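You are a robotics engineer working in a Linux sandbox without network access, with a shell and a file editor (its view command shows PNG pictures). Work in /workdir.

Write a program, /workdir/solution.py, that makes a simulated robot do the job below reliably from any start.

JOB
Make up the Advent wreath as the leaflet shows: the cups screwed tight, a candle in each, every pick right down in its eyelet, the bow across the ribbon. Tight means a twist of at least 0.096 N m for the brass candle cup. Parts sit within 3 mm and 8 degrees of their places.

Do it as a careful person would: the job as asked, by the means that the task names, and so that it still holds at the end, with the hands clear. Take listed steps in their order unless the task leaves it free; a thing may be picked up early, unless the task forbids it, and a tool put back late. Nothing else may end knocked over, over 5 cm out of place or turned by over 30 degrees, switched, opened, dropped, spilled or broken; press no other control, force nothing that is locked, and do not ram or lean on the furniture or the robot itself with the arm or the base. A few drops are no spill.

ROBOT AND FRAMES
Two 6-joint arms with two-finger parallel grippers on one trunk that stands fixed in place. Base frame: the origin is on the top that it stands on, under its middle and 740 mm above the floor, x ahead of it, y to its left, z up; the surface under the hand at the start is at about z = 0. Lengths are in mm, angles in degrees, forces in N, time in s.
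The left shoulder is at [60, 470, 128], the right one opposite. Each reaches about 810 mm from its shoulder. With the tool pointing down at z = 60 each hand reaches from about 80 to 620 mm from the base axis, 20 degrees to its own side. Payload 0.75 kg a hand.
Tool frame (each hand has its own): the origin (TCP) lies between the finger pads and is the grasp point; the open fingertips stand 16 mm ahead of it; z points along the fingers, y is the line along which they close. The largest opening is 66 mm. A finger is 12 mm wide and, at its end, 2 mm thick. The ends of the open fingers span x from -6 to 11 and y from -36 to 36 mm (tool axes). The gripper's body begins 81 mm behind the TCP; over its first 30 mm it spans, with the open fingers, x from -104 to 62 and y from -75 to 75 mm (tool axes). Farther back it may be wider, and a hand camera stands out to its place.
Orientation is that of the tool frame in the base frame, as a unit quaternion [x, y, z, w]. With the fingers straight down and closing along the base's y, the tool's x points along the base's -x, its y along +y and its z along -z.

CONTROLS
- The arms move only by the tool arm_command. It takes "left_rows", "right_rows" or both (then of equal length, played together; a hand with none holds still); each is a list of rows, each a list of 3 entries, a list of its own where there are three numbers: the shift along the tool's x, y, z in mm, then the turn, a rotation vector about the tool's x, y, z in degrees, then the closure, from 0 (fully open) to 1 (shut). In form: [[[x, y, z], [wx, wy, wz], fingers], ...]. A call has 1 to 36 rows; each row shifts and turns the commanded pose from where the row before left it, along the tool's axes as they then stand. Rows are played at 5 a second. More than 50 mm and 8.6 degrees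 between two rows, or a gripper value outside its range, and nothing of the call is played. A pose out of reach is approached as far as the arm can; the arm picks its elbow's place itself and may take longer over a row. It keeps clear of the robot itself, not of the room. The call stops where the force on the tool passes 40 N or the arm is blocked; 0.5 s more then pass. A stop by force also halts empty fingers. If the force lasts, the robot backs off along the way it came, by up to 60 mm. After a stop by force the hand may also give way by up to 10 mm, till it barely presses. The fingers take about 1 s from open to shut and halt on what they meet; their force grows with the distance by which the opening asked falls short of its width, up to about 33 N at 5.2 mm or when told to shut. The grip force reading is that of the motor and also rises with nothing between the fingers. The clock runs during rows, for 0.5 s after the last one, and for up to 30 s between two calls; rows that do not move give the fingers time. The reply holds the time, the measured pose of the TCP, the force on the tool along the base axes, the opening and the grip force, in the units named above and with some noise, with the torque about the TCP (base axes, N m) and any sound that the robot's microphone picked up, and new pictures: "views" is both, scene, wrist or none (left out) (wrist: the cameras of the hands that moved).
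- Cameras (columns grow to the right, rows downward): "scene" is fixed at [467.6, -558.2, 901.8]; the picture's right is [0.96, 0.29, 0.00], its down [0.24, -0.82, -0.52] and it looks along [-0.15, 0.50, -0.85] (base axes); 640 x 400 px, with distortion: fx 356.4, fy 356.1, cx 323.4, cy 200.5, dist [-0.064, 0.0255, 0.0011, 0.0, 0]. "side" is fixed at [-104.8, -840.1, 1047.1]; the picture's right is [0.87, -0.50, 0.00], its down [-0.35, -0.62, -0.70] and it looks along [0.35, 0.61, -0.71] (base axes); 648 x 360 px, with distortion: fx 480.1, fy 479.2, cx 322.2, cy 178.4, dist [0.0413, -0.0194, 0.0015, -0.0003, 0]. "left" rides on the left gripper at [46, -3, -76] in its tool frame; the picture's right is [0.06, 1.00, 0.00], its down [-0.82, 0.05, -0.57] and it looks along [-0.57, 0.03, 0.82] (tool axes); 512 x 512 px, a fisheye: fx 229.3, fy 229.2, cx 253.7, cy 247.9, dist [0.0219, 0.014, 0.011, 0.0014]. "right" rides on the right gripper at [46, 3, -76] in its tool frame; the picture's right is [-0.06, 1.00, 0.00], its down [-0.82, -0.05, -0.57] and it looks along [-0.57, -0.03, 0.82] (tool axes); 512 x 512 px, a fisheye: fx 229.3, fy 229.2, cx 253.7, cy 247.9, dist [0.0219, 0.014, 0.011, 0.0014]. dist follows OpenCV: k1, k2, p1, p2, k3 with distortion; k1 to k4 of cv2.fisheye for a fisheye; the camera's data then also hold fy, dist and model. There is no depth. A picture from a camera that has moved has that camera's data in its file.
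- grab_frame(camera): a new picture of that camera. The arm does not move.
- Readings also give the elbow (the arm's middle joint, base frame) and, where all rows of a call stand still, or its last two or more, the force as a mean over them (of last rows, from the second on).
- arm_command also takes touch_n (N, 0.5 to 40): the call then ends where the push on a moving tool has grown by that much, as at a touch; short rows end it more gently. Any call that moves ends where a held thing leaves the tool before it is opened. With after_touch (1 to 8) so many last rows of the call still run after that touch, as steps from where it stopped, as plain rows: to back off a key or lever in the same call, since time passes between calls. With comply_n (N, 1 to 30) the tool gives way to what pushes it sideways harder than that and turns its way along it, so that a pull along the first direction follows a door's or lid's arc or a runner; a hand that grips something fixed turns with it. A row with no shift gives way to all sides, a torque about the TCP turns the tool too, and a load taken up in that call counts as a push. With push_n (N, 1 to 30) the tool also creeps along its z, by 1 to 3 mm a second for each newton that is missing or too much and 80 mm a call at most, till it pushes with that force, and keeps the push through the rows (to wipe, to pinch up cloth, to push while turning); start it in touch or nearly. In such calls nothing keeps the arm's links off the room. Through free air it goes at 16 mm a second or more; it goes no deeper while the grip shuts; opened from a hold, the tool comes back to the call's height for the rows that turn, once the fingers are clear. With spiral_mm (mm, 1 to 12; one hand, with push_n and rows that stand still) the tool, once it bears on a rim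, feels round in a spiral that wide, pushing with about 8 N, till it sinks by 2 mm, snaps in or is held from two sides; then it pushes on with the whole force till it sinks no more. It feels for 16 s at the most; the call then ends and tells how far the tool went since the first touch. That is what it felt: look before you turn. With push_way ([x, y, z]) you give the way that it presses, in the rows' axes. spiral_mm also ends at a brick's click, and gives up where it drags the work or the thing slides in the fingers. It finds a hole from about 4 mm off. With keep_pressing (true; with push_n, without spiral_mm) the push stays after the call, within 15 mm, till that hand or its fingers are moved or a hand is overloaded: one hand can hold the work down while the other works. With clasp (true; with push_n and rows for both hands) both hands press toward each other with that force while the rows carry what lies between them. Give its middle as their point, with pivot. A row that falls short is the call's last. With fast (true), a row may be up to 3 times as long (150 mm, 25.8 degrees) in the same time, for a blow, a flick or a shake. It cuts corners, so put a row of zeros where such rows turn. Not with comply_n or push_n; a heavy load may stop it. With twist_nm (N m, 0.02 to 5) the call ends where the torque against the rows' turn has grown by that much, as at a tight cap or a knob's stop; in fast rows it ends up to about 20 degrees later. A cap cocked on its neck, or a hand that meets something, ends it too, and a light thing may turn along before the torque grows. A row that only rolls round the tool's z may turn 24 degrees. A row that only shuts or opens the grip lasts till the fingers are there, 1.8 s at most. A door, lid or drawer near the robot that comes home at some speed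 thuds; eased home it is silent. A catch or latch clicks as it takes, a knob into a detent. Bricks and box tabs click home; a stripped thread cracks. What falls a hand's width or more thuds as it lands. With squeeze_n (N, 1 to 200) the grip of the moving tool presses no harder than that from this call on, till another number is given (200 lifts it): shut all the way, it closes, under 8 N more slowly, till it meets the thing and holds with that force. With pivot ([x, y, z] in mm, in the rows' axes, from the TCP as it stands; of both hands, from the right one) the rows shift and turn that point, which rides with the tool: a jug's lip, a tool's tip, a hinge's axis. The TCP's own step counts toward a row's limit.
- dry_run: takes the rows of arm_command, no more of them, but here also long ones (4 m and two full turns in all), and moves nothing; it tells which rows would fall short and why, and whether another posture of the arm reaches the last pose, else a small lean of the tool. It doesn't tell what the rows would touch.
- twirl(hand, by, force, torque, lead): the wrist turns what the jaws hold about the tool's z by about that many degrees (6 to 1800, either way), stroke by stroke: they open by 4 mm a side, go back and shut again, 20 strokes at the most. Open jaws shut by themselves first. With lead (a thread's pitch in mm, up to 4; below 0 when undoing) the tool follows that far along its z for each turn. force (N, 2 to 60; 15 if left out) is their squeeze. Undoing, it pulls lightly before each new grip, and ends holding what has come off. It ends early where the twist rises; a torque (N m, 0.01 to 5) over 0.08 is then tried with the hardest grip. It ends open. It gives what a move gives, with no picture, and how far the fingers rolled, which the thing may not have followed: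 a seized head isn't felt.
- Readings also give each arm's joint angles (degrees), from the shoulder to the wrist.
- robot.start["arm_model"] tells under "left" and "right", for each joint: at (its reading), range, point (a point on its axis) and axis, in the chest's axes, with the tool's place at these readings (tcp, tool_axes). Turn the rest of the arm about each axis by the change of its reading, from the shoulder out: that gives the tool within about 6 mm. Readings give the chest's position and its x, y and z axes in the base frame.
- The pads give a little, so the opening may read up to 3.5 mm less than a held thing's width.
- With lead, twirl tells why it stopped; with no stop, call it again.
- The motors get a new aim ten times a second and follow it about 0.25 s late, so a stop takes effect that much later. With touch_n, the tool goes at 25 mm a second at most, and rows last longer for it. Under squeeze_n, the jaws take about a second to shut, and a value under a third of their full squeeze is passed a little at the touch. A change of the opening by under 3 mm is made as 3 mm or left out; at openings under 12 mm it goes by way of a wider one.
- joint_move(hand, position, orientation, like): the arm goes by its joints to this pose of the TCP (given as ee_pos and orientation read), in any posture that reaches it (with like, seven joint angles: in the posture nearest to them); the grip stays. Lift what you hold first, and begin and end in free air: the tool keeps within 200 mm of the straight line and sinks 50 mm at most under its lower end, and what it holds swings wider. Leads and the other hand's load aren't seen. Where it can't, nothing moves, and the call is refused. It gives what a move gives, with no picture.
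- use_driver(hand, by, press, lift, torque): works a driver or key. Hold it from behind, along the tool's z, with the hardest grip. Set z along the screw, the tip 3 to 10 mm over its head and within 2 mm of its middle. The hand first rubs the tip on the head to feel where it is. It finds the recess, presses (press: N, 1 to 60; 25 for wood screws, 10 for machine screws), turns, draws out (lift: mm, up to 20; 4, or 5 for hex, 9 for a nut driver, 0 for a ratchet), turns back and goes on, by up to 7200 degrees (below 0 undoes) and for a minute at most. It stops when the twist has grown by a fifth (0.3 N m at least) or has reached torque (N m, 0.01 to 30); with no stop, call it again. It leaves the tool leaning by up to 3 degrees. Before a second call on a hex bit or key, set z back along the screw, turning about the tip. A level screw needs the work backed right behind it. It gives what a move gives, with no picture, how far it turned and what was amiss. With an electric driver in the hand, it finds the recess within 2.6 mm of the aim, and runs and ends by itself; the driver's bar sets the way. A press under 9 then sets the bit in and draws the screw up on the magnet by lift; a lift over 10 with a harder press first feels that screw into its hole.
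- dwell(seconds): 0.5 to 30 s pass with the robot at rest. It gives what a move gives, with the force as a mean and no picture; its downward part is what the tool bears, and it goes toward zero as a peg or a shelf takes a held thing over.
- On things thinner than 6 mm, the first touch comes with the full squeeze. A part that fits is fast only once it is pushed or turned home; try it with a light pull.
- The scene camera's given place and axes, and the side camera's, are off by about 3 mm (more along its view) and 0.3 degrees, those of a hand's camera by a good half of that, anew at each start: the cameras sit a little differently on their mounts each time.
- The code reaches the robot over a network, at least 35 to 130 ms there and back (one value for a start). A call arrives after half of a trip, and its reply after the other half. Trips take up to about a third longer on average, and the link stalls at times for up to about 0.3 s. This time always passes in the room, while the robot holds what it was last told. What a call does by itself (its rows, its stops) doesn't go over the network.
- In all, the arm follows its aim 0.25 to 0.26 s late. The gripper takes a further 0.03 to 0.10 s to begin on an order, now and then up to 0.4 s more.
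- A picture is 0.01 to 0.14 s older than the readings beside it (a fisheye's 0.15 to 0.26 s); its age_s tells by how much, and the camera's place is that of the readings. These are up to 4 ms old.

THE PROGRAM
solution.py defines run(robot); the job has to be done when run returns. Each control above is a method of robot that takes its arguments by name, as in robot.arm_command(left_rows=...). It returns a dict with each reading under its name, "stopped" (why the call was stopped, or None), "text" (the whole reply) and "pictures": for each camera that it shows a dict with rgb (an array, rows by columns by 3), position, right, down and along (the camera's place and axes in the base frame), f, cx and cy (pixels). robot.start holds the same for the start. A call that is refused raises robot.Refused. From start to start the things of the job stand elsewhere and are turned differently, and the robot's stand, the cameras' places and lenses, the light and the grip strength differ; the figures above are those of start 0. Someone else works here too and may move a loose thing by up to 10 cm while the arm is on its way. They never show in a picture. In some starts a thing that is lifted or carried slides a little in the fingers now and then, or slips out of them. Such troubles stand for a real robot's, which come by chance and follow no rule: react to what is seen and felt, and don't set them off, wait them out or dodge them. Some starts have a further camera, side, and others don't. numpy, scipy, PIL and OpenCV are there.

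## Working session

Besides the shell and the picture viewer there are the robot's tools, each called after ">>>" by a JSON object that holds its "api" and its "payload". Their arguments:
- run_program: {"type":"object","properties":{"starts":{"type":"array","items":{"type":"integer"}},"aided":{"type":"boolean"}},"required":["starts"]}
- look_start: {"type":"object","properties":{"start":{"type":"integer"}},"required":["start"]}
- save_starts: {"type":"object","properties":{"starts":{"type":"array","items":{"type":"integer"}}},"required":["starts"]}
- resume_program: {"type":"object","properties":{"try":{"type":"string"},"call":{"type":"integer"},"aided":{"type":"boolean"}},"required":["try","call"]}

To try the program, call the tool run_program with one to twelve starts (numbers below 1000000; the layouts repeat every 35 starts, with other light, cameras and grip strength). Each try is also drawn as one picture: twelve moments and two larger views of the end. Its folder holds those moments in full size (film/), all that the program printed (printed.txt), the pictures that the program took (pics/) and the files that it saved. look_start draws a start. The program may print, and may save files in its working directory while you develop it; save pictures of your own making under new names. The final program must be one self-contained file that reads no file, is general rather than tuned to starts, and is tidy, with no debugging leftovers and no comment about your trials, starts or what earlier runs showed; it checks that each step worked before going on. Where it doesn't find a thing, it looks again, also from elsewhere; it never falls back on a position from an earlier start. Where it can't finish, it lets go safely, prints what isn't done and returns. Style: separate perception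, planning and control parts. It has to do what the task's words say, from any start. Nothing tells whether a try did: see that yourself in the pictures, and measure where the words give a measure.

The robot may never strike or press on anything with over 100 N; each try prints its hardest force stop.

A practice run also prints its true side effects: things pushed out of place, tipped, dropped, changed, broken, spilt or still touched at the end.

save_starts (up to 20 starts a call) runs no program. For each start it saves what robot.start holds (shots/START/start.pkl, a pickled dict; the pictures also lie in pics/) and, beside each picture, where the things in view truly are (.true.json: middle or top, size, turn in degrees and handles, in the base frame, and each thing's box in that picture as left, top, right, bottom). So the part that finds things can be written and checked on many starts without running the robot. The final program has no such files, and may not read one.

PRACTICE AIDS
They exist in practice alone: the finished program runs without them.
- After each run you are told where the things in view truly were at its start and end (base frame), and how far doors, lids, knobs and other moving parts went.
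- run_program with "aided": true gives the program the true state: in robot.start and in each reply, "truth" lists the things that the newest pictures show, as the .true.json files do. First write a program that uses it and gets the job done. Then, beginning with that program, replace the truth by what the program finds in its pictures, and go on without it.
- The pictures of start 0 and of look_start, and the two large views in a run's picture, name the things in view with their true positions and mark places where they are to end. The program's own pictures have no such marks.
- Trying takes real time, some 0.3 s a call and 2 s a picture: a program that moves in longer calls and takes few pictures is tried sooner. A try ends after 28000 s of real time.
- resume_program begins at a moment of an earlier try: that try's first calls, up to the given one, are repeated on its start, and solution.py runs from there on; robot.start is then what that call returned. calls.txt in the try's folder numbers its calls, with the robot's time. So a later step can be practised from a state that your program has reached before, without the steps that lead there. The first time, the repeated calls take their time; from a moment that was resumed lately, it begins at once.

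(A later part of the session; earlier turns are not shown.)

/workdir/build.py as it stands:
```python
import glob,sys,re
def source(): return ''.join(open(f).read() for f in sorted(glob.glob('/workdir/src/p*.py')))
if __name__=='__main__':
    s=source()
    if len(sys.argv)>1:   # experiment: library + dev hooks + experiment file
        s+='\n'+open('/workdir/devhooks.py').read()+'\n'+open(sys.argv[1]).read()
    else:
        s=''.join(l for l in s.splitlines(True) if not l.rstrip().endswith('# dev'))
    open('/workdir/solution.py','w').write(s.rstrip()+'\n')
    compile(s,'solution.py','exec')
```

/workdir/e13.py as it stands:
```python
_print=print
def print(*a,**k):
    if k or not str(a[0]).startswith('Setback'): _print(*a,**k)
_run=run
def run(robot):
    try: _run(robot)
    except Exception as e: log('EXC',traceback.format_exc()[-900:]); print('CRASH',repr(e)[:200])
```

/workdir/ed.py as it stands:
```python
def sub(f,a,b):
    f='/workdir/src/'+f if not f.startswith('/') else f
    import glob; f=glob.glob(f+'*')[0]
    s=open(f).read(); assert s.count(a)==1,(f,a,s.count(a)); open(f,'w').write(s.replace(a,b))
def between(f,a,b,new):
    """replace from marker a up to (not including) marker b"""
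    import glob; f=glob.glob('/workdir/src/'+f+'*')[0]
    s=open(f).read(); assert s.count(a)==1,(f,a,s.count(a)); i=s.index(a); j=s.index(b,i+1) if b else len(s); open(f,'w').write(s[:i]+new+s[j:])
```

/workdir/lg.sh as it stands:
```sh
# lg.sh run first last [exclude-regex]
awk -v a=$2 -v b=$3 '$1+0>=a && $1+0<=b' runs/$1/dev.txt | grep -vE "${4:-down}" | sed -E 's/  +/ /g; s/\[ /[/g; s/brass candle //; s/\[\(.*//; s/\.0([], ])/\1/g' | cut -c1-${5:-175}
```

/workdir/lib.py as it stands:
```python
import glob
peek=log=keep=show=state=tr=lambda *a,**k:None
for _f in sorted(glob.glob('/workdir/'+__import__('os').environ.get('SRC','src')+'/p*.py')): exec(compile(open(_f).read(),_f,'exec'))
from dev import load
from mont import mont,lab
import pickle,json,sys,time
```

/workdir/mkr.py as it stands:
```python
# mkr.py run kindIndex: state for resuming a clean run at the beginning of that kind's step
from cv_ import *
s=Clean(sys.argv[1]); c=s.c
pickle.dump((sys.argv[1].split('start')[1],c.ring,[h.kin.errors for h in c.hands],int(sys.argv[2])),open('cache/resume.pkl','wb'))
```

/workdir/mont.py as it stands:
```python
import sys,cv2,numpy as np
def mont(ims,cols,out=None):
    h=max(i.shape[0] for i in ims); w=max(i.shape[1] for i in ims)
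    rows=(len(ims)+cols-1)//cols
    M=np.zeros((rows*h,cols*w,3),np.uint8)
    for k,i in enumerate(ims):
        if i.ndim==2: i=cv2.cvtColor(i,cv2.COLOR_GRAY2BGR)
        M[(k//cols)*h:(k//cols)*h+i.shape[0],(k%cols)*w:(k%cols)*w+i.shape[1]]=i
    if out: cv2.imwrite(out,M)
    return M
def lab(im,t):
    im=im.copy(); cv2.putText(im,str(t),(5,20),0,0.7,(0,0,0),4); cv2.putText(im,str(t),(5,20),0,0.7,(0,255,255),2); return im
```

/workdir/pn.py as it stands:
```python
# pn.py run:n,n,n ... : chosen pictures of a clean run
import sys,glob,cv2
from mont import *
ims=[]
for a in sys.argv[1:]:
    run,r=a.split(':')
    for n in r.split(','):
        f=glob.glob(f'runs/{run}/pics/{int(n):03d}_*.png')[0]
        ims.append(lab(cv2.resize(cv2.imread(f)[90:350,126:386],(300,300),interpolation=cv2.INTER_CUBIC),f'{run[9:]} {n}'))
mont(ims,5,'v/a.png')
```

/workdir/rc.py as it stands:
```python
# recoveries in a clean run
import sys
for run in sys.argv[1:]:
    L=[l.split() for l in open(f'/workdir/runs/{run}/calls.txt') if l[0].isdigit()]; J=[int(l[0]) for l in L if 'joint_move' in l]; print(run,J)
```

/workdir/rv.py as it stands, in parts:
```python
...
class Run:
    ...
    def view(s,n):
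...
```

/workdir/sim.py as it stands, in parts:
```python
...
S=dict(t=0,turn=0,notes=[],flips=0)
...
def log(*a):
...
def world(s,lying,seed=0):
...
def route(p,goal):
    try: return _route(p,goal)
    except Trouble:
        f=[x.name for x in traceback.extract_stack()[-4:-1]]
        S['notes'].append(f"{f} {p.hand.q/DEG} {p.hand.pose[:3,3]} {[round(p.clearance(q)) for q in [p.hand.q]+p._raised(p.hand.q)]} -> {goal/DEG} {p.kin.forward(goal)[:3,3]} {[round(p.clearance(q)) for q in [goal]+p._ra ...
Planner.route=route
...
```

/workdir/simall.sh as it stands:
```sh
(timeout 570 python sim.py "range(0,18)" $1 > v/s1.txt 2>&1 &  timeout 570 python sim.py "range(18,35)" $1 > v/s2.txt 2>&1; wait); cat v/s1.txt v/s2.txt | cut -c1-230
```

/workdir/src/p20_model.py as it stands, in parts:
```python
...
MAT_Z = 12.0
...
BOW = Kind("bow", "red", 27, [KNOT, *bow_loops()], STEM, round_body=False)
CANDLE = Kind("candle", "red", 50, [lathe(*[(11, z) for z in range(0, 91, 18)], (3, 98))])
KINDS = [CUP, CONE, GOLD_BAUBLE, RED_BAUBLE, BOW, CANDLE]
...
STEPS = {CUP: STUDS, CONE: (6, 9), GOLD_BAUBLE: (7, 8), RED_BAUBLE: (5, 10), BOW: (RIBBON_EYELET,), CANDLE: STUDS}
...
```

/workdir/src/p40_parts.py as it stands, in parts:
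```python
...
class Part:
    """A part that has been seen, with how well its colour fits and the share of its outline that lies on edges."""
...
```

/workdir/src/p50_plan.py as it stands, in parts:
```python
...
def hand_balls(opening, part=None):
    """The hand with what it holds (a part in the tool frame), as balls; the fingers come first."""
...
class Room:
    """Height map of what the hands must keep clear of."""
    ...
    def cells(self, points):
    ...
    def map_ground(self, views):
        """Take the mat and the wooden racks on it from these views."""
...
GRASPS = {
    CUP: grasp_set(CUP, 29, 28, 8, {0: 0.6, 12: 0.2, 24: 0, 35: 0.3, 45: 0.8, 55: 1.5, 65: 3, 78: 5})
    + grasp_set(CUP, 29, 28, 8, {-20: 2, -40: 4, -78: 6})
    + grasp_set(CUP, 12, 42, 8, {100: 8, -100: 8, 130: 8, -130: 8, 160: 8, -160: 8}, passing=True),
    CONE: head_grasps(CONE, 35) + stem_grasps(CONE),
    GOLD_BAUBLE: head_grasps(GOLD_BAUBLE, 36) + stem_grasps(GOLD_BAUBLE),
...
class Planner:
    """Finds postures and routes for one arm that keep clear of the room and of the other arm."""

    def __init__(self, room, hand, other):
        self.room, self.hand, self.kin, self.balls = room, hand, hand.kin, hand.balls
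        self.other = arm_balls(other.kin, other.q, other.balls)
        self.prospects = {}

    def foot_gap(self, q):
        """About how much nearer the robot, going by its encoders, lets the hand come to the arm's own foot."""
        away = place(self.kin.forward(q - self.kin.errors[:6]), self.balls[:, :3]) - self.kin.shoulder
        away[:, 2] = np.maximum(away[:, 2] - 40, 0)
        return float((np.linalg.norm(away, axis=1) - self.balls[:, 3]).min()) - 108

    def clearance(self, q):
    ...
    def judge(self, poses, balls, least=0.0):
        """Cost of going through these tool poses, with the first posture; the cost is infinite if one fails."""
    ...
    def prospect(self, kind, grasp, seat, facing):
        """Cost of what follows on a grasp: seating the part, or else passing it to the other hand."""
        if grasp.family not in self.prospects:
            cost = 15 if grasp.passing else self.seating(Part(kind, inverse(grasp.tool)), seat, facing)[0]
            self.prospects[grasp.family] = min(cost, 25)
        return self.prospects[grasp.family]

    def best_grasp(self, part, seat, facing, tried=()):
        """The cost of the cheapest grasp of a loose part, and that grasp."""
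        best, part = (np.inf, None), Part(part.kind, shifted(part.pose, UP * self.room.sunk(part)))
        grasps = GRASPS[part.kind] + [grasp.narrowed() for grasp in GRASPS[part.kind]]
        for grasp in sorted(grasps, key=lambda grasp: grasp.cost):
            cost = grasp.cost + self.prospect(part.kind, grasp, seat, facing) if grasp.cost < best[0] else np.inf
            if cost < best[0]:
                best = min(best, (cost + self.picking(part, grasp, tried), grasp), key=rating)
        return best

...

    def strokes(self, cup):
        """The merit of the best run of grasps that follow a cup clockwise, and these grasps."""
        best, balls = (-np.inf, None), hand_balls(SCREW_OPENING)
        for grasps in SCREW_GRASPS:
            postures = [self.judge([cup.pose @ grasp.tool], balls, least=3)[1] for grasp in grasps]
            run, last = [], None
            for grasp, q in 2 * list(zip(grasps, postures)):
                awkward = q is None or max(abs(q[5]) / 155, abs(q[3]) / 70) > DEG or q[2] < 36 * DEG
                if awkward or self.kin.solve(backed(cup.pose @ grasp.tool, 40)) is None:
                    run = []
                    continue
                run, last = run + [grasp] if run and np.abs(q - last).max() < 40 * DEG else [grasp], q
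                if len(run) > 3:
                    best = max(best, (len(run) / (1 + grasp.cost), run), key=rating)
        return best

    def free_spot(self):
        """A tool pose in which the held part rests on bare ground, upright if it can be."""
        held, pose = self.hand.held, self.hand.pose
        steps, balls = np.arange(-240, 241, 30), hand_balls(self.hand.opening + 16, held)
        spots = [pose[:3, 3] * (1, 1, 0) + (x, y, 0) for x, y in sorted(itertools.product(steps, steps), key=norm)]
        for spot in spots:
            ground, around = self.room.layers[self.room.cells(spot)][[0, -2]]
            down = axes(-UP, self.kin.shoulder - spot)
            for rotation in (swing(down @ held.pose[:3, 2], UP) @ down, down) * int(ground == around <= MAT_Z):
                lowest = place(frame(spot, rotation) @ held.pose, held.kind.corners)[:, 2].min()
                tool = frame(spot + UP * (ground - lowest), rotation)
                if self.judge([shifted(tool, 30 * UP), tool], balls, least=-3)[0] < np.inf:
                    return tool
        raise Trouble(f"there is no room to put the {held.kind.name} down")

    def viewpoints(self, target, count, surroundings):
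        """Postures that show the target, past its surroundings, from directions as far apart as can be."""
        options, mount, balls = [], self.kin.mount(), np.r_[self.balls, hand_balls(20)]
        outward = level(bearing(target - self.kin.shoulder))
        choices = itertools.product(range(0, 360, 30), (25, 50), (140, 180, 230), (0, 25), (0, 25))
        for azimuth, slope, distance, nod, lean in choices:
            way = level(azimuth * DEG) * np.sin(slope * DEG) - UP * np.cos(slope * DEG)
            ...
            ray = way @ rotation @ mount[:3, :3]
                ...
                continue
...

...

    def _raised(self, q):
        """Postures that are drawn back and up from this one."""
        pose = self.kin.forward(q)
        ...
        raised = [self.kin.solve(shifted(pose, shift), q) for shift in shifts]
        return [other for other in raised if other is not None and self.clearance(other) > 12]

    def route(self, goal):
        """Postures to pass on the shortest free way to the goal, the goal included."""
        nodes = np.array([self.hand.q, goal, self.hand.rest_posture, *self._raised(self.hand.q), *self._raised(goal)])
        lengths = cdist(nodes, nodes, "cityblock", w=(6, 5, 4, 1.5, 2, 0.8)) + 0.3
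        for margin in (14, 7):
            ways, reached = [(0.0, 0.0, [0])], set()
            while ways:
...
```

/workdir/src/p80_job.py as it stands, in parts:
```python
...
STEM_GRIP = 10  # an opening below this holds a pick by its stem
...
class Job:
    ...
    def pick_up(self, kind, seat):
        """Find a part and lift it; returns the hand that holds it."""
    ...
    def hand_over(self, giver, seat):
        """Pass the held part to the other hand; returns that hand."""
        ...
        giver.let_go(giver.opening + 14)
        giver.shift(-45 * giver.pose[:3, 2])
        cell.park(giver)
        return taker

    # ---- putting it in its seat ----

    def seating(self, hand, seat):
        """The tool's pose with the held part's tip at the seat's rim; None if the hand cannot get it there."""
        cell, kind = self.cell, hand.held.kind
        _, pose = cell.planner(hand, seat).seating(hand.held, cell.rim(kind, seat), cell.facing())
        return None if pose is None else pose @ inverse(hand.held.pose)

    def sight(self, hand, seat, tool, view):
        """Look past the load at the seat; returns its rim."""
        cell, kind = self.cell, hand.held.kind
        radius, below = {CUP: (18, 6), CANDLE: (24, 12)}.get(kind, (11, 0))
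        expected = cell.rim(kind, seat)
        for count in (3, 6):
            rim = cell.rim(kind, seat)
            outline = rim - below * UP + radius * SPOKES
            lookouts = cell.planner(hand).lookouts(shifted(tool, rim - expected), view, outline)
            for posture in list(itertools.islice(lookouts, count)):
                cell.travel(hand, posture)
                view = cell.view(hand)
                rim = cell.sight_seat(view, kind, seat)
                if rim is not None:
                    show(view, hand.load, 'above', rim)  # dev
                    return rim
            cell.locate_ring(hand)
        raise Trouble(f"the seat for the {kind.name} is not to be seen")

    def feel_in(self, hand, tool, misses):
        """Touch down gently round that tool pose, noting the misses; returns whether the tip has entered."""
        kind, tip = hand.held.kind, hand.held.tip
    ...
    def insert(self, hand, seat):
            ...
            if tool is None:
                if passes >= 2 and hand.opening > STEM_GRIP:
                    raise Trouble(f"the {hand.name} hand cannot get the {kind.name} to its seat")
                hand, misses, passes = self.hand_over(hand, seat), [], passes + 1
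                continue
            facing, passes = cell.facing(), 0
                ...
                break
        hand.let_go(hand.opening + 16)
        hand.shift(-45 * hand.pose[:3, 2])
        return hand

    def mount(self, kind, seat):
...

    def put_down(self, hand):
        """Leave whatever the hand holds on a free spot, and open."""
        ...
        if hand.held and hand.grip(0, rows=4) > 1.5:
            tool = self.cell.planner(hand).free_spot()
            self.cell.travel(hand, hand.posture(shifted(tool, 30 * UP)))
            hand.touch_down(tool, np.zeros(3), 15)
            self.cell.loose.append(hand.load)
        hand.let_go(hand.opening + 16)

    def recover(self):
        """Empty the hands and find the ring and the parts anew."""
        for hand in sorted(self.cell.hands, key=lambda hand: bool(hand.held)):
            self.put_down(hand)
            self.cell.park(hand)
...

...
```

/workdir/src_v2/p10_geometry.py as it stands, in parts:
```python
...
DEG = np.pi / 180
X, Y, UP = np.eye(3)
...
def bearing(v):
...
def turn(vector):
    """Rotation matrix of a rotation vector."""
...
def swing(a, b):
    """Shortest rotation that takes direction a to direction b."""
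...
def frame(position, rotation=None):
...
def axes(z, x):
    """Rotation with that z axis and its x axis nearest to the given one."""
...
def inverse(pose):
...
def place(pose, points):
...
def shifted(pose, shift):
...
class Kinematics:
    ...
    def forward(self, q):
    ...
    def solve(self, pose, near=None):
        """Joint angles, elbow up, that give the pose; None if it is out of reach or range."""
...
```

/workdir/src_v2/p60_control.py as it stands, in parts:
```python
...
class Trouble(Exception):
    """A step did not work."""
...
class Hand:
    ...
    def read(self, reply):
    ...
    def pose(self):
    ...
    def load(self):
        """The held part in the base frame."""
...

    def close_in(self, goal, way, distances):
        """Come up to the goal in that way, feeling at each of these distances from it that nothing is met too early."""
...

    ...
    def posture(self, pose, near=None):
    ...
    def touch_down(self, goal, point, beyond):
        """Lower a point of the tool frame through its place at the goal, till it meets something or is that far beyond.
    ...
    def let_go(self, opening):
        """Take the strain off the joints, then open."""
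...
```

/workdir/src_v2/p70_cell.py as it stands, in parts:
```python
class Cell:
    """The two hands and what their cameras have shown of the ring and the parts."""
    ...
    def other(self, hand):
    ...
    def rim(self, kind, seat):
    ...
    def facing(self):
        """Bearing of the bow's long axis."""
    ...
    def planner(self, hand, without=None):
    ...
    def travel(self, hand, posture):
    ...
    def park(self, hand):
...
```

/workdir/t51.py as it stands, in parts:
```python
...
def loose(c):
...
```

```bash
cd /workdir && cat v/s1.txt v/s2.txt | awk '/^[0-9]/{s=$1} (s==1||s==8||s==14)&&/bow4|^[0-9]/' | cut -c1-150; mv src src_new && cp -r src_v2 src && (timeout 500 python sim.py "[1,8,14]" lying | grep -E "^[0-9]|bow4 TROUBLE" | cut -c1-150); rm -r src && mv src_new src
```

```text
1 FAIL sim 2839 cpu 106 flips 16 
    bow4 grasp right cost 15.5 -20 140 
    bow4 handover to left 1 0 [290.  -0. 200.] [ 57.  20. 123. -21. -69. -22.] 
    bow4 handover to right -20 140 [190.  -0. 200.] [ 76.  -0. 108.  -6.  27.  46.] 
    bow4 handover to left 1 0 [190.  -0. 200.] [ 73.  14. 133.  -4. -71. -33.] 
    bow4 TROUBLE the left hand cannot get the bow to its seat 
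    bow4 grasp left cost 25.6 1 20 
    bow4 handover to right -20 140 [190.  -0. 200.] [ 76.   0. 107. -10.  29.  72.] 
    bow4 grasp left cost 28.5 1 0 
    bow4 grasp left cost 29.6 1 20 
    bow4 grasp left cost 32.5 1 0 
    bow4 grasp left cost 33.6 1 20 
    bow4 grasp left cost 36.5 1 0
8 FAIL sim 2332 cpu 23 flips 4 
    bow4 grasp left cost 23.0 1 -20 
    bow4 TROUBLE the left arm cannot reach that far 
    bow4 TROUBLE no bow is to be seen 
14 ok sim 2153 cpu 30 flips 4 
    bow4 grasp right cost 25.6 1 20 
    bow4 handover to left -20 140 [190.   0. 200.] [ 76.   0. 107. -10.  29.  72.] 
    bow4 handover to right 1 0 [190.  -0. 200.] [ 73.  14. 133.  -4. -71. -33.] 
    bow4 TROUBLE the right hand cannot get the bow to its seat 
1 ok sim 4013 cpu 324 flips 68 
    bow4 TROUBLE the bow does not go into its seat 
8 FAIL sim 2332 cpu 22 flips 4 
    bow4 TROUBLE the left arm cannot reach that far 
    bow4 TROUBLE no bow is to be seen 
14 ok sim 2661 cpu 124 flips 22 
    bow4 TROUBLE the bow does not go into its seat 
```

```bash
cd /workdir && python pn.py 036_start222:999,1001,1003,1006,1043 036_start214:647,649,651,655,712
```

```text
(no output)
```

View /workdir/v/a.png

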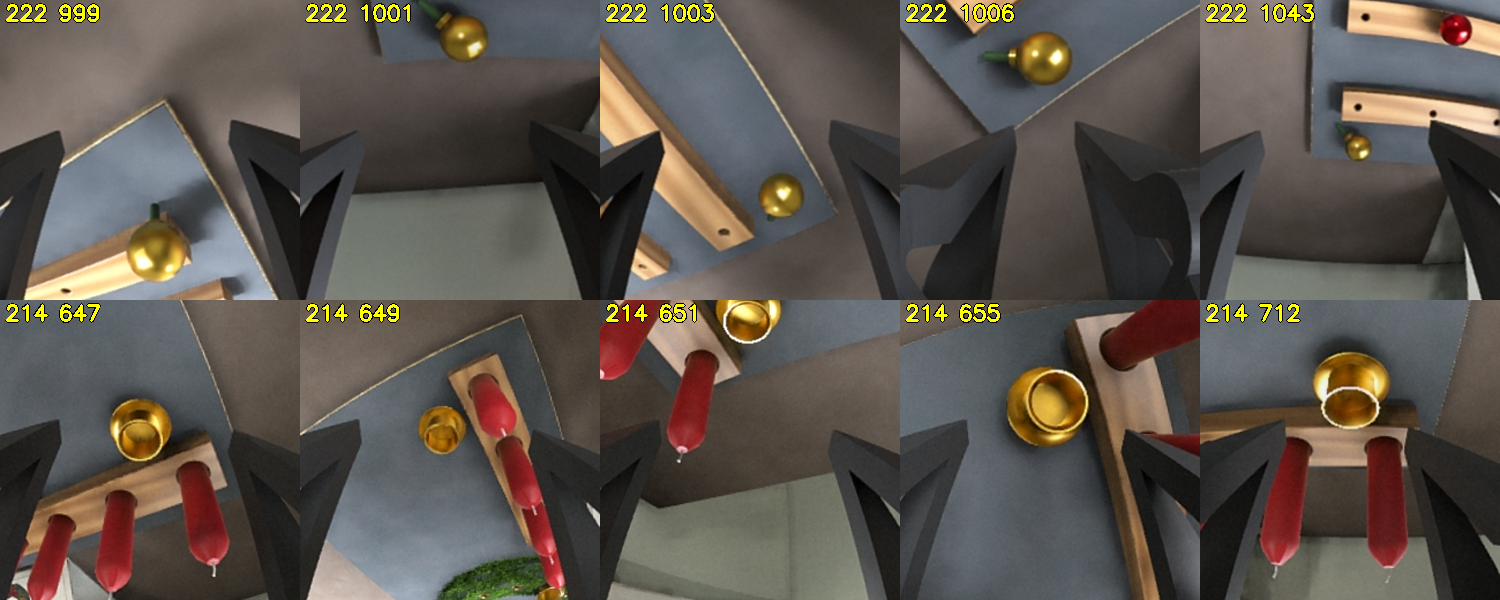

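```bash
cd /workdir && cat > t80.py <<'E'
from sim import *
import builtins
for s in (1,14,8):
    job=world(s,True); c=job.cell; c.mounted=[(k,x) for k in KINDS[:4] for x in STEPS[k]]; c.loose=[p for p in c.loose if p.kind in(BOW,CANDLE)]; S['step']='bow'; rim=c.rim(BOW,4)
    builtins.print(s,'rim',rim,'facing',round(c.facing()/DEG))
    for k in range(2):
        p=[p for p in c.loose if p.kind is BOW]
        if not p: break
        p=p[0]; builtins.print('  bow',p.middle,round(p.tilt/DEG),round(bearing(p.pose[:3,0])/DEG),[(h.name,'%.1f'%c.planner(h,p).best_grasp(p,rim,c.facing())[0],'%.1f'%min(c.planner(h,p).prospect(BOW,g,rim,c.facing()) for g in GRASPS[BOW][:14:2])) for h in c.hands])
        try: job.mount(BOW,4); builtins.print('  ok'); break
        except Trouble as e: builtins.print('  ',e,[x.name for x in traceback.extract_tb(e.__traceback__)][2:]); job.recover()
E
python t80.py
```

```text
1 rim [ 361. -137.   42.] facing 1
  bow [ 287. -322.   20.] 180 -109 [('left', 'inf', '25.0'), ('right', '15.5', '0.3')]
   the left hand cannot get the bow to its seat ['insert']
  bow [95. 90. 10.] 0 -85 [('left', '25.6', '25.0'), ('right', 'inf', '0.3')]
   the left hand cannot get the bow to its seat ['insert']
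14 rim [349.  88.  42.] facing -179
  bow [ 243. -212.   36.] 34 30 [('left', 'inf', '0.4'), ('right', '25.6', '25.0')]
   the right hand cannot get the bow to its seat ['insert']
  bow [185. -90.  22.] 0 71 [('left', '0.9', '0.4'), ('right', '25.0', '25.0')]
  ok
8 rim [247.   1.  42.] facing -92
  bow [178. -53.  30.] 54 158 [('left', '23.0', '0.2'), ('right', '24.3', '0.2')]
   the left arm cannot reach that far ['insert', 'shift', 'line', 'through', 'posture']
```

```bash
cd /workdir && cat > up4.py <<'E'
from ed import *
between('p50','    def free_spot(self):','    def viewpoints(','''    def free_spots(self, near):
        """Tool poses in which the held part rests on bare ground near that point, upright if it can be."""
        held = self.hand.held
        steps, balls = np.arange(-240, 241, 30), hand_balls(self.hand.opening + 16, held)
        for shift in sorted(itertools.product(steps, steps), key=norm):
            spot = np.r_[near[:2] + shift, 0]
            ground, around = self.room.layers[self.room.cells(spot)][[0, -2]]
            down = axes(-UP, self.kin.shoulder - spot)
            for rotation in (swing(down @ held.pose[:3, 2], UP) @ down, down) * int(ground == around <= MAT_Z):
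                lowest = place(frame(spot, rotation) @ held.pose, held.kind.corners)[:, 2].min()
                tool = frame(spot + UP * (ground - lowest), rotation)
                if self.judge([shifted(tool, 30 * UP), tool], balls, least=-3)[0] < np.inf:
                    yield tool
                    break

''')
sub('p50','''    def best_grasp(self, part, seat, facing, tried=()):''','''    def serves(self, kind, seat, facing):
        """Whether any grasp lets this hand put that kind of part into the seat."""
        return any(self.prospect(kind, grasp, seat, facing) < self.PASSING_COST for grasp in GRASPS[kind])

    def best_grasp(self, part, seat, facing, tried=()):''')
sub('p50','''            cost = 15 if grasp.passing else self.seating(Part(kind, inverse(grasp.tool)), seat, facing)[0]
''','''            held = Part(kind, inverse(grasp.tool))
            cost = self.PASSING_COST if grasp.passing else self.seating(held, seat, facing)[0]
''')
sub('p50','''that keep clear of the room and of the other arm."""

''','''that keep clear of the room and of the other arm."""

    PASSING_COST = 15

''')
sub('p50','''    def strokes(self, cup):''','''    def relay_spot(self, taker, seat, facing):
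        """A tool pose that sets the held part down where the taker's hand can carry on with it, or None."""
        held = self.hand.held
        return next((tool for tool in self.free_spots(np.array([190, 0]))
                     if taker.best_grasp(Part(held.kind, tool @ held.pose), seat, facing)[0] < 10), None)

    def strokes(self, cup):''')
sub('p60','''    def close_in(self,''','''    def withdraw(self):
        """Draw back along the fingers, or upward where that is out of reach."""
        back = -45 * self.pose[:3, 2]
        self.shift(35 * UP if self.kin.solve(shifted(self.pose, back), self.q) is None else back)

    def close_in(self,''')
sub('p80','''        hand.let_go(hand.opening + 16)
        hand.shift(-45 * hand.pose[:3, 2])
''','''        hand.let_go(hand.opening + 16)
        hand.withdraw()
''')
sub('p80','''        giver.shift(-45 * giver.pose[:3, 2])
        cell.park(giver)
        return taker
''','''        giver.shift(-45 * giver.pose[:3, 2])
        cell.park(giver)
        return taker

    def relay(self, giver, seat):
        """Pass the held part on by way of the table; returns the hand that lifts it again."""
        cell, kind = self.cell, giver.held.kind
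        tool = cell.planner(giver).relay_spot(cell.planner(cell.other(giver)), cell.rim(kind, seat), cell.facing())
        self.set_down(giver, tool)
        cell.park(giver)
        return self.pick_up(kind, seat)

    def pass_on(self, giver, seat, passes):
        """Get the part, which has been passed that often in vain, into the other hand; returns the hand that holds it.

        A pick that is held by its head can only be taken by its stem, and must then come back.
        """
        cell, kind = self.cell, giver.held.kind
        if kind.has_stem and giver.opening > STEM_GRIP:
            if passes > 1 or not cell.planner(giver, seat).serves(kind, cell.rim(kind, seat), cell.facing()):
                log('handover to', 'table')  # dev
                return self.relay(giver, seat)
        return self.hand_over(giver, seat)

    def set_down(self, hand, tool):
        """Lower the held part onto the ground at that tool pose, and let go of it."""
        if tool is None:
            raise Trouble(f"there is no room to put the {hand.held.kind.name} down")
        self.cell.travel(hand, hand.posture(shifted(tool, 30 * UP)))
        hand.touch_down(tool, np.zeros(3), 15)
        self.cell.loose.append(hand.load)
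        hand.let_go(hand.opening + 16)
''')
sub('p80','''                if passes >= 2 and hand.opening > STEM_GRIP:
                    raise Trouble(f"the {hand.name} hand cannot get the {kind.name} to its seat")
                hand, misses, passes = self.hand_over(hand, seat), [], passes + 1
''','''                hand, misses, passes = self.pass_on(hand, seat, passes), [], passes + 1
''')
sub('p80','''            tool = self.cell.planner(hand).free_spot()
            self.cell.travel(hand, hand.posture(shifted(tool, 30 * UP)))
            hand.touch_down(tool, np.zeros(3), 15)
            self.cell.loose.append(hand.load)
        hand.let_go(hand.opening + 16)
''','''            self.set_down(hand, next(self.cell.planner(hand).free_spots(hand.pose[:3, 3]), None))
        else:
            hand.let_go(hand.opening + 16)
''')
E
PYTHONPATH=. python up4.py && sed -i 's/def put_down(/def empty(/; s/self\.put_down(/self.empty(/' src/p80_job.py && grep -n "put_down\|free_spot(" src/*.py sim.py e13.py e16.py; python t80.py
```

```text
1 rim [ 361. -137.   42.] facing 1
  bow [ 287. -322.   20.] 180 -109 [('left', 'inf', '25.0'), ('right', '15.5', '0.3')]
  ok
14 rim [349.  88.  42.] facing -179
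  bow [ 243. -212.   36.] 34 30 [('left', 'inf', '0.4'), ('right', '25.6', '25.0')]
  ok
8 rim [247.   1.  42.] facing -92
  bow [178. -53.  30.] 54 158 [('left', '23.0', '0.2'), ('right', '24.3', '0.2')]
  ok
```

```bash
cd /workdir && sh simall.sh | grep -E "^[0-9]|TROUBLE|Error|table" | awk '/^[0-9]/{printf "%s:%s ", $1,$2; next} {print}' | cut -c1-600; python rc.py 036_start243; awk '$1+0>=1125 && $1+0<=1150 {printf "%d:%.1f ", $1, $2-p} {p=$2}' runs/036_start243/calls.txt; ls runs/036_start243/pics | sort -n | tail -1;  awk '$1+0>=1780 {printf "%d:%.1f ", $1, $2-p} {p=$2}' runs/036_start243/calls.txt
```

```text
0:ok 1:ok 2:ok 3:ok 4:ok 5:ok 6:ok 7:ok 8:ok 9:ok 10:ok 11:ok 12:ok 13:ok 14:ok 15:ok 16:ok 17:ok 18:ok 19:ok 20:ok 21:ok 22:ok 23:ok 24:ok 25:ok 26:ok 27:ok 28:ok 29:ok 30:ok 31:ok 32:ok 33:ok 34:ok 
036_start243 [1, 2, 1168, 1195, 1202, 1230, 1237, 1264, 1271, 1298, 1305, 1332, 1339, 1366, 1373, 1400, 1407, 1434, 1441, 1468, 1475, 1502, 1504, 1508, 1786, 1790]
1125:0.9 1126:0.8 1127:0.8 1128:0.8 1129:0.8 1130:0.9 1131:1.4 1132:1.0 1133:1.2 1134:2.0 1135:3.5 1136:0.8 1137:3.6 1138:0.8 1139:4.3 1140:0.8 1141:7.8 1142:0.8 1143:4.6 1144:1.3 1145:2.8 1146:0.8 1147:5.3 1148:0.8 1149:8.0 1150:3.0 1858_left.png
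1780:0.8 1781:1.4 1782:1.0 1783:1.3 1784:2.0 1785:0.8 1786:0.9 1787:1.1 1788:1.2 1789:3.3 1790:0.8 1791:1.0 1792:1.1 
```

```bash
cd /workdir && python mkr.py 036_start228 4 && python build.py e16.py
```

```text
(no output)
```

>>> {"api": "resume_program", "payload": {"try": "036_start228", "call": 1155, "aided": true}}

```text
start 228: the program ran to its end; ended at 2055 s after 92 calls; force stops 0; side effects: none; picture: runs/039_start228/film.png
truly, at the start (base frame, mm): fir ring middle [360.0, -60.0, 32.0], turned -87.0 degrees; advent candle middle [435.0, 123.0, 63.0], turned -87.0 degrees; advent candle middle [432.0, 183.0, 63.0], turned -87.0 degrees; advent candle middle [430.0, 243.0, 63.0], turned -87.0 degrees; advent candle middle [427.0, 303.0, 63.0], turned -87.0 degrees; red bauble pick middle [461.0, -247.0, 38.0], turned -150.0 degrees; pine cone pick middle [562.0, -361.0, 14.0], turned 60.0 degrees; gold bauble pick middle [408.0, -427.0, 38.0], turned 156.0 degrees; gold bauble pick middle [341.0, -251.0, 40.0], turned -87.0 degrees; red bauble pick middle [345.0, -331.0, 40.0], turned -87.0 degrees; pine cone pick middle [348.0, -411.0, 45.0], turned -87.0 degrees; stiff bow pick middle [183.0, -336.0, 18.0], turned -78.0 degrees; brass candle cup middle [332.0, 131.0, 28.0], turned -31.0 degrees; brass candle cup middle [374.0, 267.0, 28.0], turned -120.0 degrees; brass candle cup middle [205.0, 172.0, 28.0], turned 84.0 degrees; brass candle cup middle [231.0, 319.0, 28.0], turned 96.0 degrees
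truly, at the end (base frame, mm): fir ring middle [360.0, -62.0, 32.0], turned -90.0 degrees; advent candle middle [435.0, 123.0, 63.0], turned -87.0 degrees; advent candle middle [432.0, 183.0, 63.0], turned -87.0 degrees; advent candle middle [430.0, 243.0, 63.0], turned -87.0 degrees; advent candle middle [427.0, 303.0, 63.0], turned -87.0 degrees; red bauble pick middle [333.0, -153.0, 52.0], turned -124.0 degrees; pine cone pick middle [383.0, 30.0, 57.0], turned -105.0 degrees; gold bauble pick middle [450.0, -38.0, 52.0], turned -144.0 degrees; gold bauble pick middle [450.0, -87.0, 52.0], turned -78.0 degrees; red bauble pick middle [334.0, 30.0, 52.0], turned -87.0 degrees; pine cone pick middle [382.0, -154.0, 57.0], turned -45.0 degrees; stiff bow pick middle [263.0, -61.0, 44.0], turned -89.0 degrees; brass candle cup middle [290.0, -128.0, 60.0], turned -63.0 degrees; brass candle cup middle [426.0, 5.0, 60.0], turned 62.0 degrees; brass candle cup middle [425.0, -129.0, 60.0], turned 55.0 degrees; brass candle cup middle [291.0, 6.0, 60.0], turned 62.0 degrees
```

```bash
cd /workdir; sh lg.sh 039_start228 40 230 "down|survey" 130; python mkr.py 036_start243 4; python build.py e16.py
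```

```text
48 1998 way up 283.847412109375
48 1998 examine bow [183. -334.7 29.8] T0 q0.95
48 1998 TRUE stiff bow pick [183, -336, 18] yaw -78 tilt 0 [0, 36] 
48 1998 grasp right cost 1.8 1 -20.0
51 2006 hover bow [182.3 -334.8 31. ] T1 q0.93
56 2012 at [0.6 -0.7 0.3]
57 2014 closed r [182.1 -332.6 39.3] F [0.1 0.4 0.9] op 14.1 24.5 
61 2022 held moved [0.1 0.3 0. 0. -0.7 -0.1] tip [-10.7 0.3 35.2] op 14.1 0.57 0.59 0.54
61 2022 held bow [-1.2 0.3 10. ] T159 q1.00
61 2022 EST centre [200.5 -55.3 84.8] tilt 1 yaw 91 tipz 66.8
61 2022 TRUE stiff bow pick [202, -57, 83] yaw -89 tilt 1 [65, 102] 
63 2024 seat 4 [4] [262.4 -58.8 45. ] ring [357.4 -57.4 180.8]
83 2044 poke 0 [-0.3 0.1 -14.3] end [0.2 0. ] [-0.4 0.7 13.8] 14.1
84 2044 TRUE stiff bow pick [263, -61, 44] yaw -89 tilt 1 [25, 63] 
85 2045 press [0.4 0.1 -14.1] [-2.5 -2.5 15.4] 14.1
86 2047 press [0.3 0.1 -14.3] [-0.7 -0.1 19.8] 14.1
87 2048 press [0.4 0.5 -14.3] [-3.1 -2.5 20.3] 14.1
88 2050 press [0.4 0.5 -14.4] [-3.3 -2.8 22.4] 14.1
92 2055 done bow [262.3 -59.3 56.6] T1 q0.73
92 2055 seated? [-0.1 -0.5 3.6] [-0. -0.5 1.3] askew 0 False
92 2055 TRUE stiff bow pick [263, -61, 44] yaw -89 tilt 0 [26, 62] 
```

>>> {"api": "resume_program", "payload": {"try": "036_start243", "call": 1140, "aided": true}}

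```text
start 243: the program ran to its end; ended at 2024 s after 111 calls; force stops 0; side effects: none; picture: runs/040_start243/film.png
truly, at the start (base frame, mm): fir ring middle [278.0, 0.0, 32.0], turned -180.0 degrees; advent candle middle [427.0, 197.0, 63.0], turned -88.0 degrees; advent candle middle [425.0, 257.0, 63.0], turned -88.0 degrees; advent candle middle [423.0, 317.0, 63.0], turned -88.0 degrees; advent candle middle [421.0, 377.0, 63.0], turned -88.0 degrees; red bauble pick middle [417.0, -173.0, 40.0], turned -88.0 degrees; pine cone pick middle [419.0, -253.0, 45.0], turned -88.0 degrees; gold bauble pick middle [383.0, -348.0, 38.0], turned -2.0 degrees; gold bauble pick middle [327.0, -175.0, 40.0], turned -88.0 degrees; red bauble pick middle [329.0, -255.0, 40.0], turned -88.0 degrees; pine cone pick middle [332.0, -335.0, 45.0], turned -88.0 degrees; stiff bow pick middle [234.0, -290.0, 28.0], turned -111.0 degrees; brass candle cup middle [345.0, 188.0, 28.0], turned -93.0 degrees; brass candle cup middle [313.0, 276.0, 28.0], turned 85.0 degrees; brass candle cup middle [147.0, 206.0, 17.0], turned -130.0 degrees; brass candle cup middle [216.0, 396.0, 28.0], turned 108.0 degrees
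truly, at the end (base frame, mm): fir ring middle [278.0, 1.0, 32.0], turned 176.0 degrees; advent candle middle [427.0, 197.0, 63.0], turned -88.0 degrees; advent candle middle [425.0, 257.0, 63.0], turned -88.0 degrees; advent candle middle [423.0, 317.0, 63.0], turned -88.0 degrees; advent candle middle [422.0, 377.0, 63.0], turned -88.0 degrees; red bauble pick middle [189.0, 35.0, 52.0], turned -32.0 degrees; pine cone pick middle [185.0, -15.0, 57.0], turned -24.0 degrees; gold bauble pick middle [296.0, -90.0, 52.0], turned 3.0 degrees; gold bauble pick middle [247.0, -86.0, 52.0], turned -75.0 degrees; red bauble pick middle [371.0, 21.0, 52.0], turned -45.0 degrees; pine cone pick middle [368.0, -28.0, 57.0], turned -36.0 degrees; stiff bow pick middle [98.0, 58.0, 18.0], turned -95.0 degrees; brass candle cup middle [216.0, 75.0, 60.0], turned -112.0 degrees; brass candle cup middle [340.0, -69.0, 60.0], turned 46.0 degrees; brass candle cup middle [206.0, -59.0, 60.0], turned -139.0 degrees; brass candle cup middle [350.0, 65.0, 60.0], turned -157.0 degrees
CRASH Trouble('the bow could not be fitted')
```

```bash
cd /workdir; sh lg.sh 040_start243 40 230 "down in|survey" 200 | head -30; tail -12 runs/040_start243/dev.txt | cut -c1-150
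```

```text
48 1947 way up 234.450439453125
48 1947 examine bow [235.6 -294.5 34. ] T34 q0.88
48 1947 TRUE stiff bow pick [234, -290, 28] yaw -111 tilt 34 [-6, 62] 
48 1947 grasp right cost 25.9 1 -10.0
51 1958 hover bow [233.8 -294. 32.7] T34 q0.92
56 1964 at [-0.2 0.8 1.1]
57 1966 closed r [231.9 -296.5 43.2] F [0.1 0.5 1.1] op 14 22.9 
59 1969 handover to table
67 1981 down [0.3 3.8 10.8] [0.5 1.9 7.3] [-0.1 1. 4.3] [0.2 -0.3 1.6] [-0.2 -0.3 0.7]
69 1983 TROUBLE the right arm finds no free way
76 1990 TROUBLE the right arm finds no free way
83 1997 TROUBLE the right arm finds no free way
90 2004 TROUBLE the right arm finds no free way
97 2011 TROUBLE the right arm finds no free way
104 2018 TROUBLE the right arm finds no free way
111 2024 TROUBLE the right arm finds no free way
111 2024 EXC Traceback (most recent call last):
97 2011 TROUBLE the right arm finds no free way
104 2018 TROUBLE the right arm finds no free way
111 2024 TROUBLE the right arm finds no free way
111 2024 EXC Traceback (most recent call last):
  File "<string>", line 6, in run
  File "solution.py", line 2313, in _run
    try: job.do_step(KINDS[k],STEPS[KINDS[k]][0])
         ~~~~~~~~~~~^^^^^^^^^^^^^^^^^^^^^^^^^^^^^
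  File "solution.py", line 2215, in do_step
    raise Trouble(f"the {kind.name} could not be fitted")
<run_path>.Trouble: the bow could not be fitted
```

```bash
cd /workdir && python -c "
import cv2; im=cv2.imread('runs/040_start243/film.png'); cv2.imwrite('v/a.png',im[600:])"
```

```text
(no output)
```

View /workdir/v/a.png

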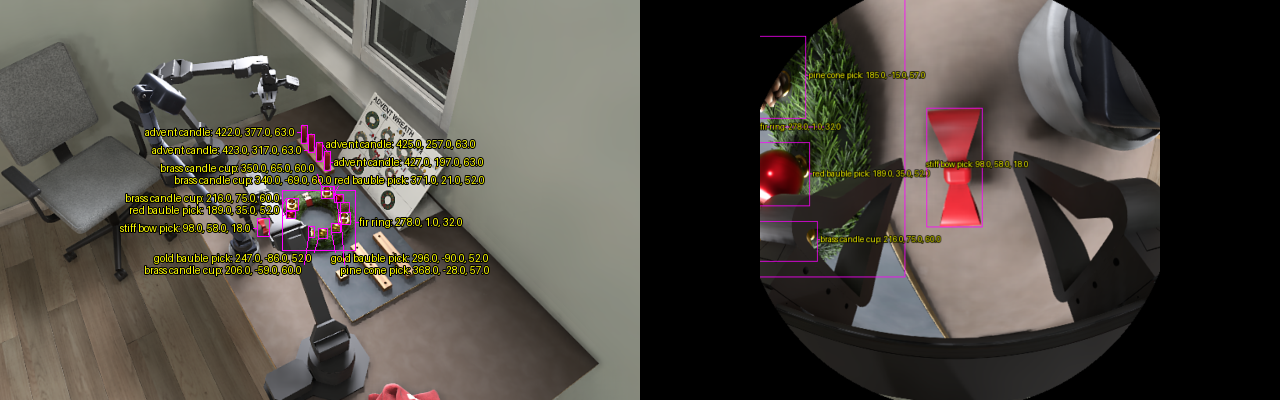

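```bash
cd /workdir && cat > up5.py <<'E'
from ed import *
sub('p50','''                if self.judge([shifted(tool, 30 * UP), tool], balls, least=-3)[0] < np.inf:
                    yield tool
''','''                leaving, _ = self.judge([shifted(tool, 60 * UP)], balls, least=18)
                if leaving + self.judge([shifted(tool, 30 * UP), tool], balls, least=-3)[0] < np.inf:
                    yield tool
''')
sub('p50','''    def _raised(self, q):
        """Postures that are drawn back and up from this one."""''','''    def _raised(self, q, least):
        """Postures that are drawn back and up from this one, with at least that clearance."""''')
sub('p50','self.clearance(other) > 12]','self.clearance(other) > least]')
sub('p50','''        nodes = np.array([self.hand.q, goal, self.hand.rest_posture, *self._raised(self.hand.q), *self._raised(goal)])
        lengths = cdist(nodes, nodes, "cityblock", w=(6, 5, 4, 1.5, 2, 0.8)) + 0.3
        for margin in (14, 7):
''','''        for margin, least in ((14, 12), (7, 12), (3, 3)):
            raised = self._raised(self.hand.q, least) + self._raised(goal, least)
            nodes = np.array([self.hand.q, goal, self.hand.rest_posture, *raised])
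            lengths = cdist(nodes, nodes, "cityblock", w=(6, 5, 4, 1.5, 2, 0.8)) + 0.3
''')
E
PYTHONPATH=. python up5.py; sed -i 's/p._raised(p.hand.q)/p._raised(p.hand.q,3)/; s/p._raised(goal)/p._raised(goal,3)/' sim.py
cat > t81.py <<'E'
from rv import *
import time
R=Run('040_start243'); R.start=pickle.load(open('shots/243/start.pkl','rb'))
class Rb: start=R.start
c=Cell(Rb); no,ring,errors,k=pickle.load(open('cache/resume.pkl','rb'))
def at(n):
    for h,e in zip(c.hands,errors): h.kin.errors=e; h.read(R.L[n][2])
c.room=Room(ring,[h.kin.shoulder for h in c.hands]); c.ring=ring+(0,0,-4*DEG); c.mounted=[(x,s) for x in KINDS[:4] for s in STEPS[x]]
ns=sorted(R.V); c.room.map_ground([R.view(n) for n in ns[1:15]])
h=c.hands[1]; at(69); c.loose=[Part(BOW,frame((98,58,27),turn(UP*-95*DEG)))]
p=c.planner(h); print('clear',p.clearance(h.q),[round(p.clearance(q)) for q in p._raised(h.q,-99)],'route',[h.kin.forward(q)[:3,3] for q in p.route(h.rest_posture)])
at(59); c.loose=[]; h.held=Part(BOW,inverse(GRASPS[BOW][4].tool)); t=time.time(); rim=c.rim(BOW,4)
tk=c.planner(c.hands[0])
for tool in itertools.islice(c.planner(h).free_spots(np.array([190,0])),8): print(tool[:3,3],'%.1f'%tk.best_grasp(Part(BOW,tool@h.held.pose),rim,c.facing())[0])
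print(c.planner(h).relay_spot(tk,rim,c.facing()),time.time()-t)
E
python t81.py
```

```text
Traceback (most recent call last):
  File "/workdir/t81.py", line 11, in <module>
    p=c.planner(h); print('clear',p.clearance(h.q),[round(p.clearance(q)) for q in p._raised(h.q,-99)],'route',[h.kin.forward(q)[:3,3] for q in p.route(h.rest_posture)])
                                                                                                                                                ~~~~~~~^^^^^^^^^^^^^^^^
  File "/workdir/src/p50_plan.py", line 444, in route
    raise Trouble(f"the {self.hand.name} arm finds no free way")
lib.Trouble: the right arm finds no free way
```

```bash
cd /workdir && sed -i "s/,'route',\[h.kin.forward(q)\[:3,3\] for q in p.route(h.rest_posture)\])/,[h.kin.forward(q)[:3,3] for q in p._raised(h.q,-99)],[p._passable(h.q,q,3) for q in p._raised(h.q,-99)],[p._passable(q,h.rest_posture,3) for q in p._raised(h.q,-99)])/" t81.py; python t81.py
```

```text
clear -1.5 [0, -2, -16] [array([100.8,  68.8,  84.8]), array([100. ,  61.4,  90.4]), array([ 88.7, -88.1, 210.4])] [True, True, False] [True, True, True]
[280.    0.   48.9] 0.6
[ 100. -120.   37.] 4.7
[ 100.  -150.    36.9] 4.7
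[ 190.  -180.    48.9] 8.9
[ 100.  -180.    36.9] 5.6
[  70.  -180.    36.9] inf
[ 100.  -210.    36.9] 8.0
[  70.  -210.    36.9] inf
[[ -0.4  -0.9  -0.1 280. ]
 [ -0.9   0.4  -0.2   0. ]
 [  0.2  -0.   -1.   48.9]
 [  0.    0.    0.    1. ]] 0.14431428909301758
```

```bash
cd /workdir && sed -i 's/((14, 12), (7, 12), (3, 3))/((14, 12), (7, 12), (3, -2))/' src/p50_plan.py && sed -i "s/^at(59)/print(len(p.route(h.rest_posture))); at(59)/" t81.py && python t81.py | sed -n 2p; python build.py e16.py
```

```text
2
```

>>> {"api": "resume_program", "payload": {"try": "036_start243", "call": 1140, "aided": true}}

```text
start 243: the program ran to its end; ended at 2199 s after 183 calls; force stops 0; side effects: none; picture: runs/041_start243/film.png
truly, at the start (base frame, mm): fir ring middle [278.0, 0.0, 32.0], turned -180.0 degrees; advent candle middle [427.0, 197.0, 63.0], turned -88.0 degrees; advent candle middle [425.0, 257.0, 63.0], turned -88.0 degrees; advent candle middle [423.0, 317.0, 63.0], turned -88.0 degrees; advent candle middle [421.0, 377.0, 63.0], turned -88.0 degrees; red bauble pick middle [417.0, -173.0, 40.0], turned -88.0 degrees; pine cone pick middle [419.0, -253.0, 45.0], turned -88.0 degrees; gold bauble pick middle [383.0, -348.0, 38.0], turned -2.0 degrees; gold bauble pick middle [327.0, -175.0, 40.0], turned -88.0 degrees; red bauble pick middle [329.0, -255.0, 40.0], turned -88.0 degrees; pine cone pick middle [332.0, -335.0, 45.0], turned -88.0 degrees; stiff bow pick middle [234.0, -290.0, 28.0], turned -111.0 degrees; brass candle cup middle [345.0, 188.0, 28.0], turned -93.0 degrees; brass candle cup middle [313.0, 276.0, 28.0], turned 85.0 degrees; brass candle cup middle [147.0, 206.0, 17.0], turned -130.0 degrees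; brass candle cup middle [216.0, 396.0, 28.0], turned 108.0 degrees
truly, at the end (base frame, mm): fir ring middle [278.0, 1.0, 32.0], turned 176.0 degrees; advent candle middle [427.0, 197.0, 63.0], turned -88.0 degrees; advent candle middle [423.0, 317.0, 63.0], turned -88.0 degrees; advent candle middle [422.0, 377.0, 63.0], turned -88.0 degrees; red bauble pick middle [189.0, 35.0, 52.0], turned -32.0 degrees; pine cone pick middle [185.0, -15.0, 57.0], turned -24.0 degrees; gold bauble pick middle [296.0, -90.0, 52.0], turned 3.0 degrees; gold bauble pick middle [247.0, -86.0, 52.0], turned -75.0 degrees; red bauble pick middle [371.0, 21.0, 52.0], turned -45.0 degrees; pine cone pick middle [368.0, -28.0, 57.0], turned -36.0 degrees; stiff bow pick middle [286.0, 98.0, 44.0], turned 175.0 degrees; brass candle cup middle [216.0, 75.0, 60.0], turned -112.0 degrees; brass candle cup middle [340.0, -69.0, 60.0], turned 46.0 degrees; brass candle cup middle [206.0, -59.0, 60.0], turned -139.0 degrees; brass candle cup middle [350.0, 65.0, 60.0], turned -157.0 degrees; wreath kit board middle [327.0, 14.0, 16.0], turned -88.0 degrees
```

```bash
cd /workdir; sh lg.sh 041_start243 58 230 "down|survey|press" 130; python build.py && python -m pyflakes solution.py; awk 'length>120' solution.py; grep -n "# dev\|log(\|show(\|peek(\|open(" solution.py; cat smoke.py | head -20; diff solution_v2.py solution.py | grep -c '^[<>]'
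```

```text
59 1969 handover to table
81 2012 way up 265.41796875
81 2012 examine bow [99.2 -134.6 25.9] T34 q0.92
81 2012 TRUE stiff bow pick [97, -131, 16] yaw -94 tilt 34 [-18, 50] 
81 2012 grasp right cost 26.2 1 -10.0
84 2021 hover bow [98.4 -134.7 22.4] T33 q0.91
89 2028 at [-0.5 0.6 0.8]
90 2030 closed r [97.4 -139.3 33.4] F [-0.3 -0.9 1. ] op 14 23.8 
92 2034 handover to table
112 2074 way up 270.93994140625
112 2074 examine bow [96.9 -135.2 25.6] T34 q0.94
112 2074 TRUE stiff bow pick [95, -132, 16] yaw -92 tilt 34 [-18, 50] 
112 2074 grasp right cost 28.9 1 10.0
115 2080 hover bow [96.2 -135.9 26.1] T35 q0.92
120 2086 at [-1.5 -0.4 -1.2]
121 2088 closed r [95.2 -140.1 33.7] F [-0.5 -2. -0.1] op 14 23.5 
123 2092 handover to table
143 2136 way up 227.256103515625
143 2136 examine bow [101.3 -117.1 30.4] T0 q0.91
143 2136 TRUE stiff bow pick [99, -117, 18] yaw 83 tilt 0 [0, 36] 
143 2136 grasp left cost 3.7 1 10.0
147 2150 hover bow [101. -115.8 29.6] T0 q0.95
152 2156 at [0.1 0.5 -1. ]
153 2158 closed l [101.1 -114.7 38.5] F [-0.1 4.7 0.1] op 14 22.6 
157 2169 held moved [0.4 0.4 0.2 0. -0.7 0. ] tip [4.1 0.4 36. ] op 14 0.75 0.74 0.61
157 2169 held bow [-0.2 0.4 9.4] T171 q1.00
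157 2169 EST centre [283.5 168.9 86.6] tilt 1 yaw 178 tipz 68.6
157 2169 TRUE stiff bow pick [281, 168, 85] yaw 178 tilt 1 [66, 103] 
159 2172 seat not found []
161 2175 seat 4 [4] [287.6 98.7 45. ] ring [280.8 4. 85.9]
175 2190 poke 0 [0.1 -0.2 -14.4] end [-0.2 -0.1] [-1.3 2.2 10.4] 14.0
176 2190 TRUE stiff bow pick [285, 98, 44] yaw 175 tilt 0 [26, 62] 
183 2199 done bow [286.6 98.1 56.8] T1 q0.68
183 2199 seated? [-1.1 -0.6 3.8] [0.1 -0.7 1.6] askew 1 False
183 2199 TRUE stiff bow pick [286, 98, 44] yaw 175 tilt 0 [26, 62] 
396:        logs = np.log(self.rgb + 8)
"""replay a logged run's replies into solution.py until it diverges/ends (checks for plain crashes)"""
import sys,os,shutil,traceback; sys.path.insert(0,'/workdir')
import dev
L=dev.load(sys.argv[1]); N=int(sys.argv[2])
class Done(BaseException): pass
class R:
    start=L[0][3]
    class Refused(Exception): pass
    i=0
    def __getattr__(s,name):
        def f(**kw):
            while True:
                R.i+=1
                if R.i>=min(N,len(L)): raise Done()
                if L[R.i][1]==name and bool(kw.get('views'))==bool(L[R.i][2].get('views')): return L[R.i][3]
        return f
shutil.rmtree('/tmp/smoke',ignore_errors=True); os.makedirs('/tmp/smoke'); os.chdir('/tmp/smoke')
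g={}; exec(compile(open('/workdir/solution.py').read().replace('/workdir/cache/c%d','/tmp/smoke/c%d' if len(sys.argv)>3 else '/workdir/cache/c%d'),'/workdir/solution.py','exec'),g)
try: g['run'](R())
except Done: print('replayed',R.i)
132
python3.13: No module named pyflakes
```

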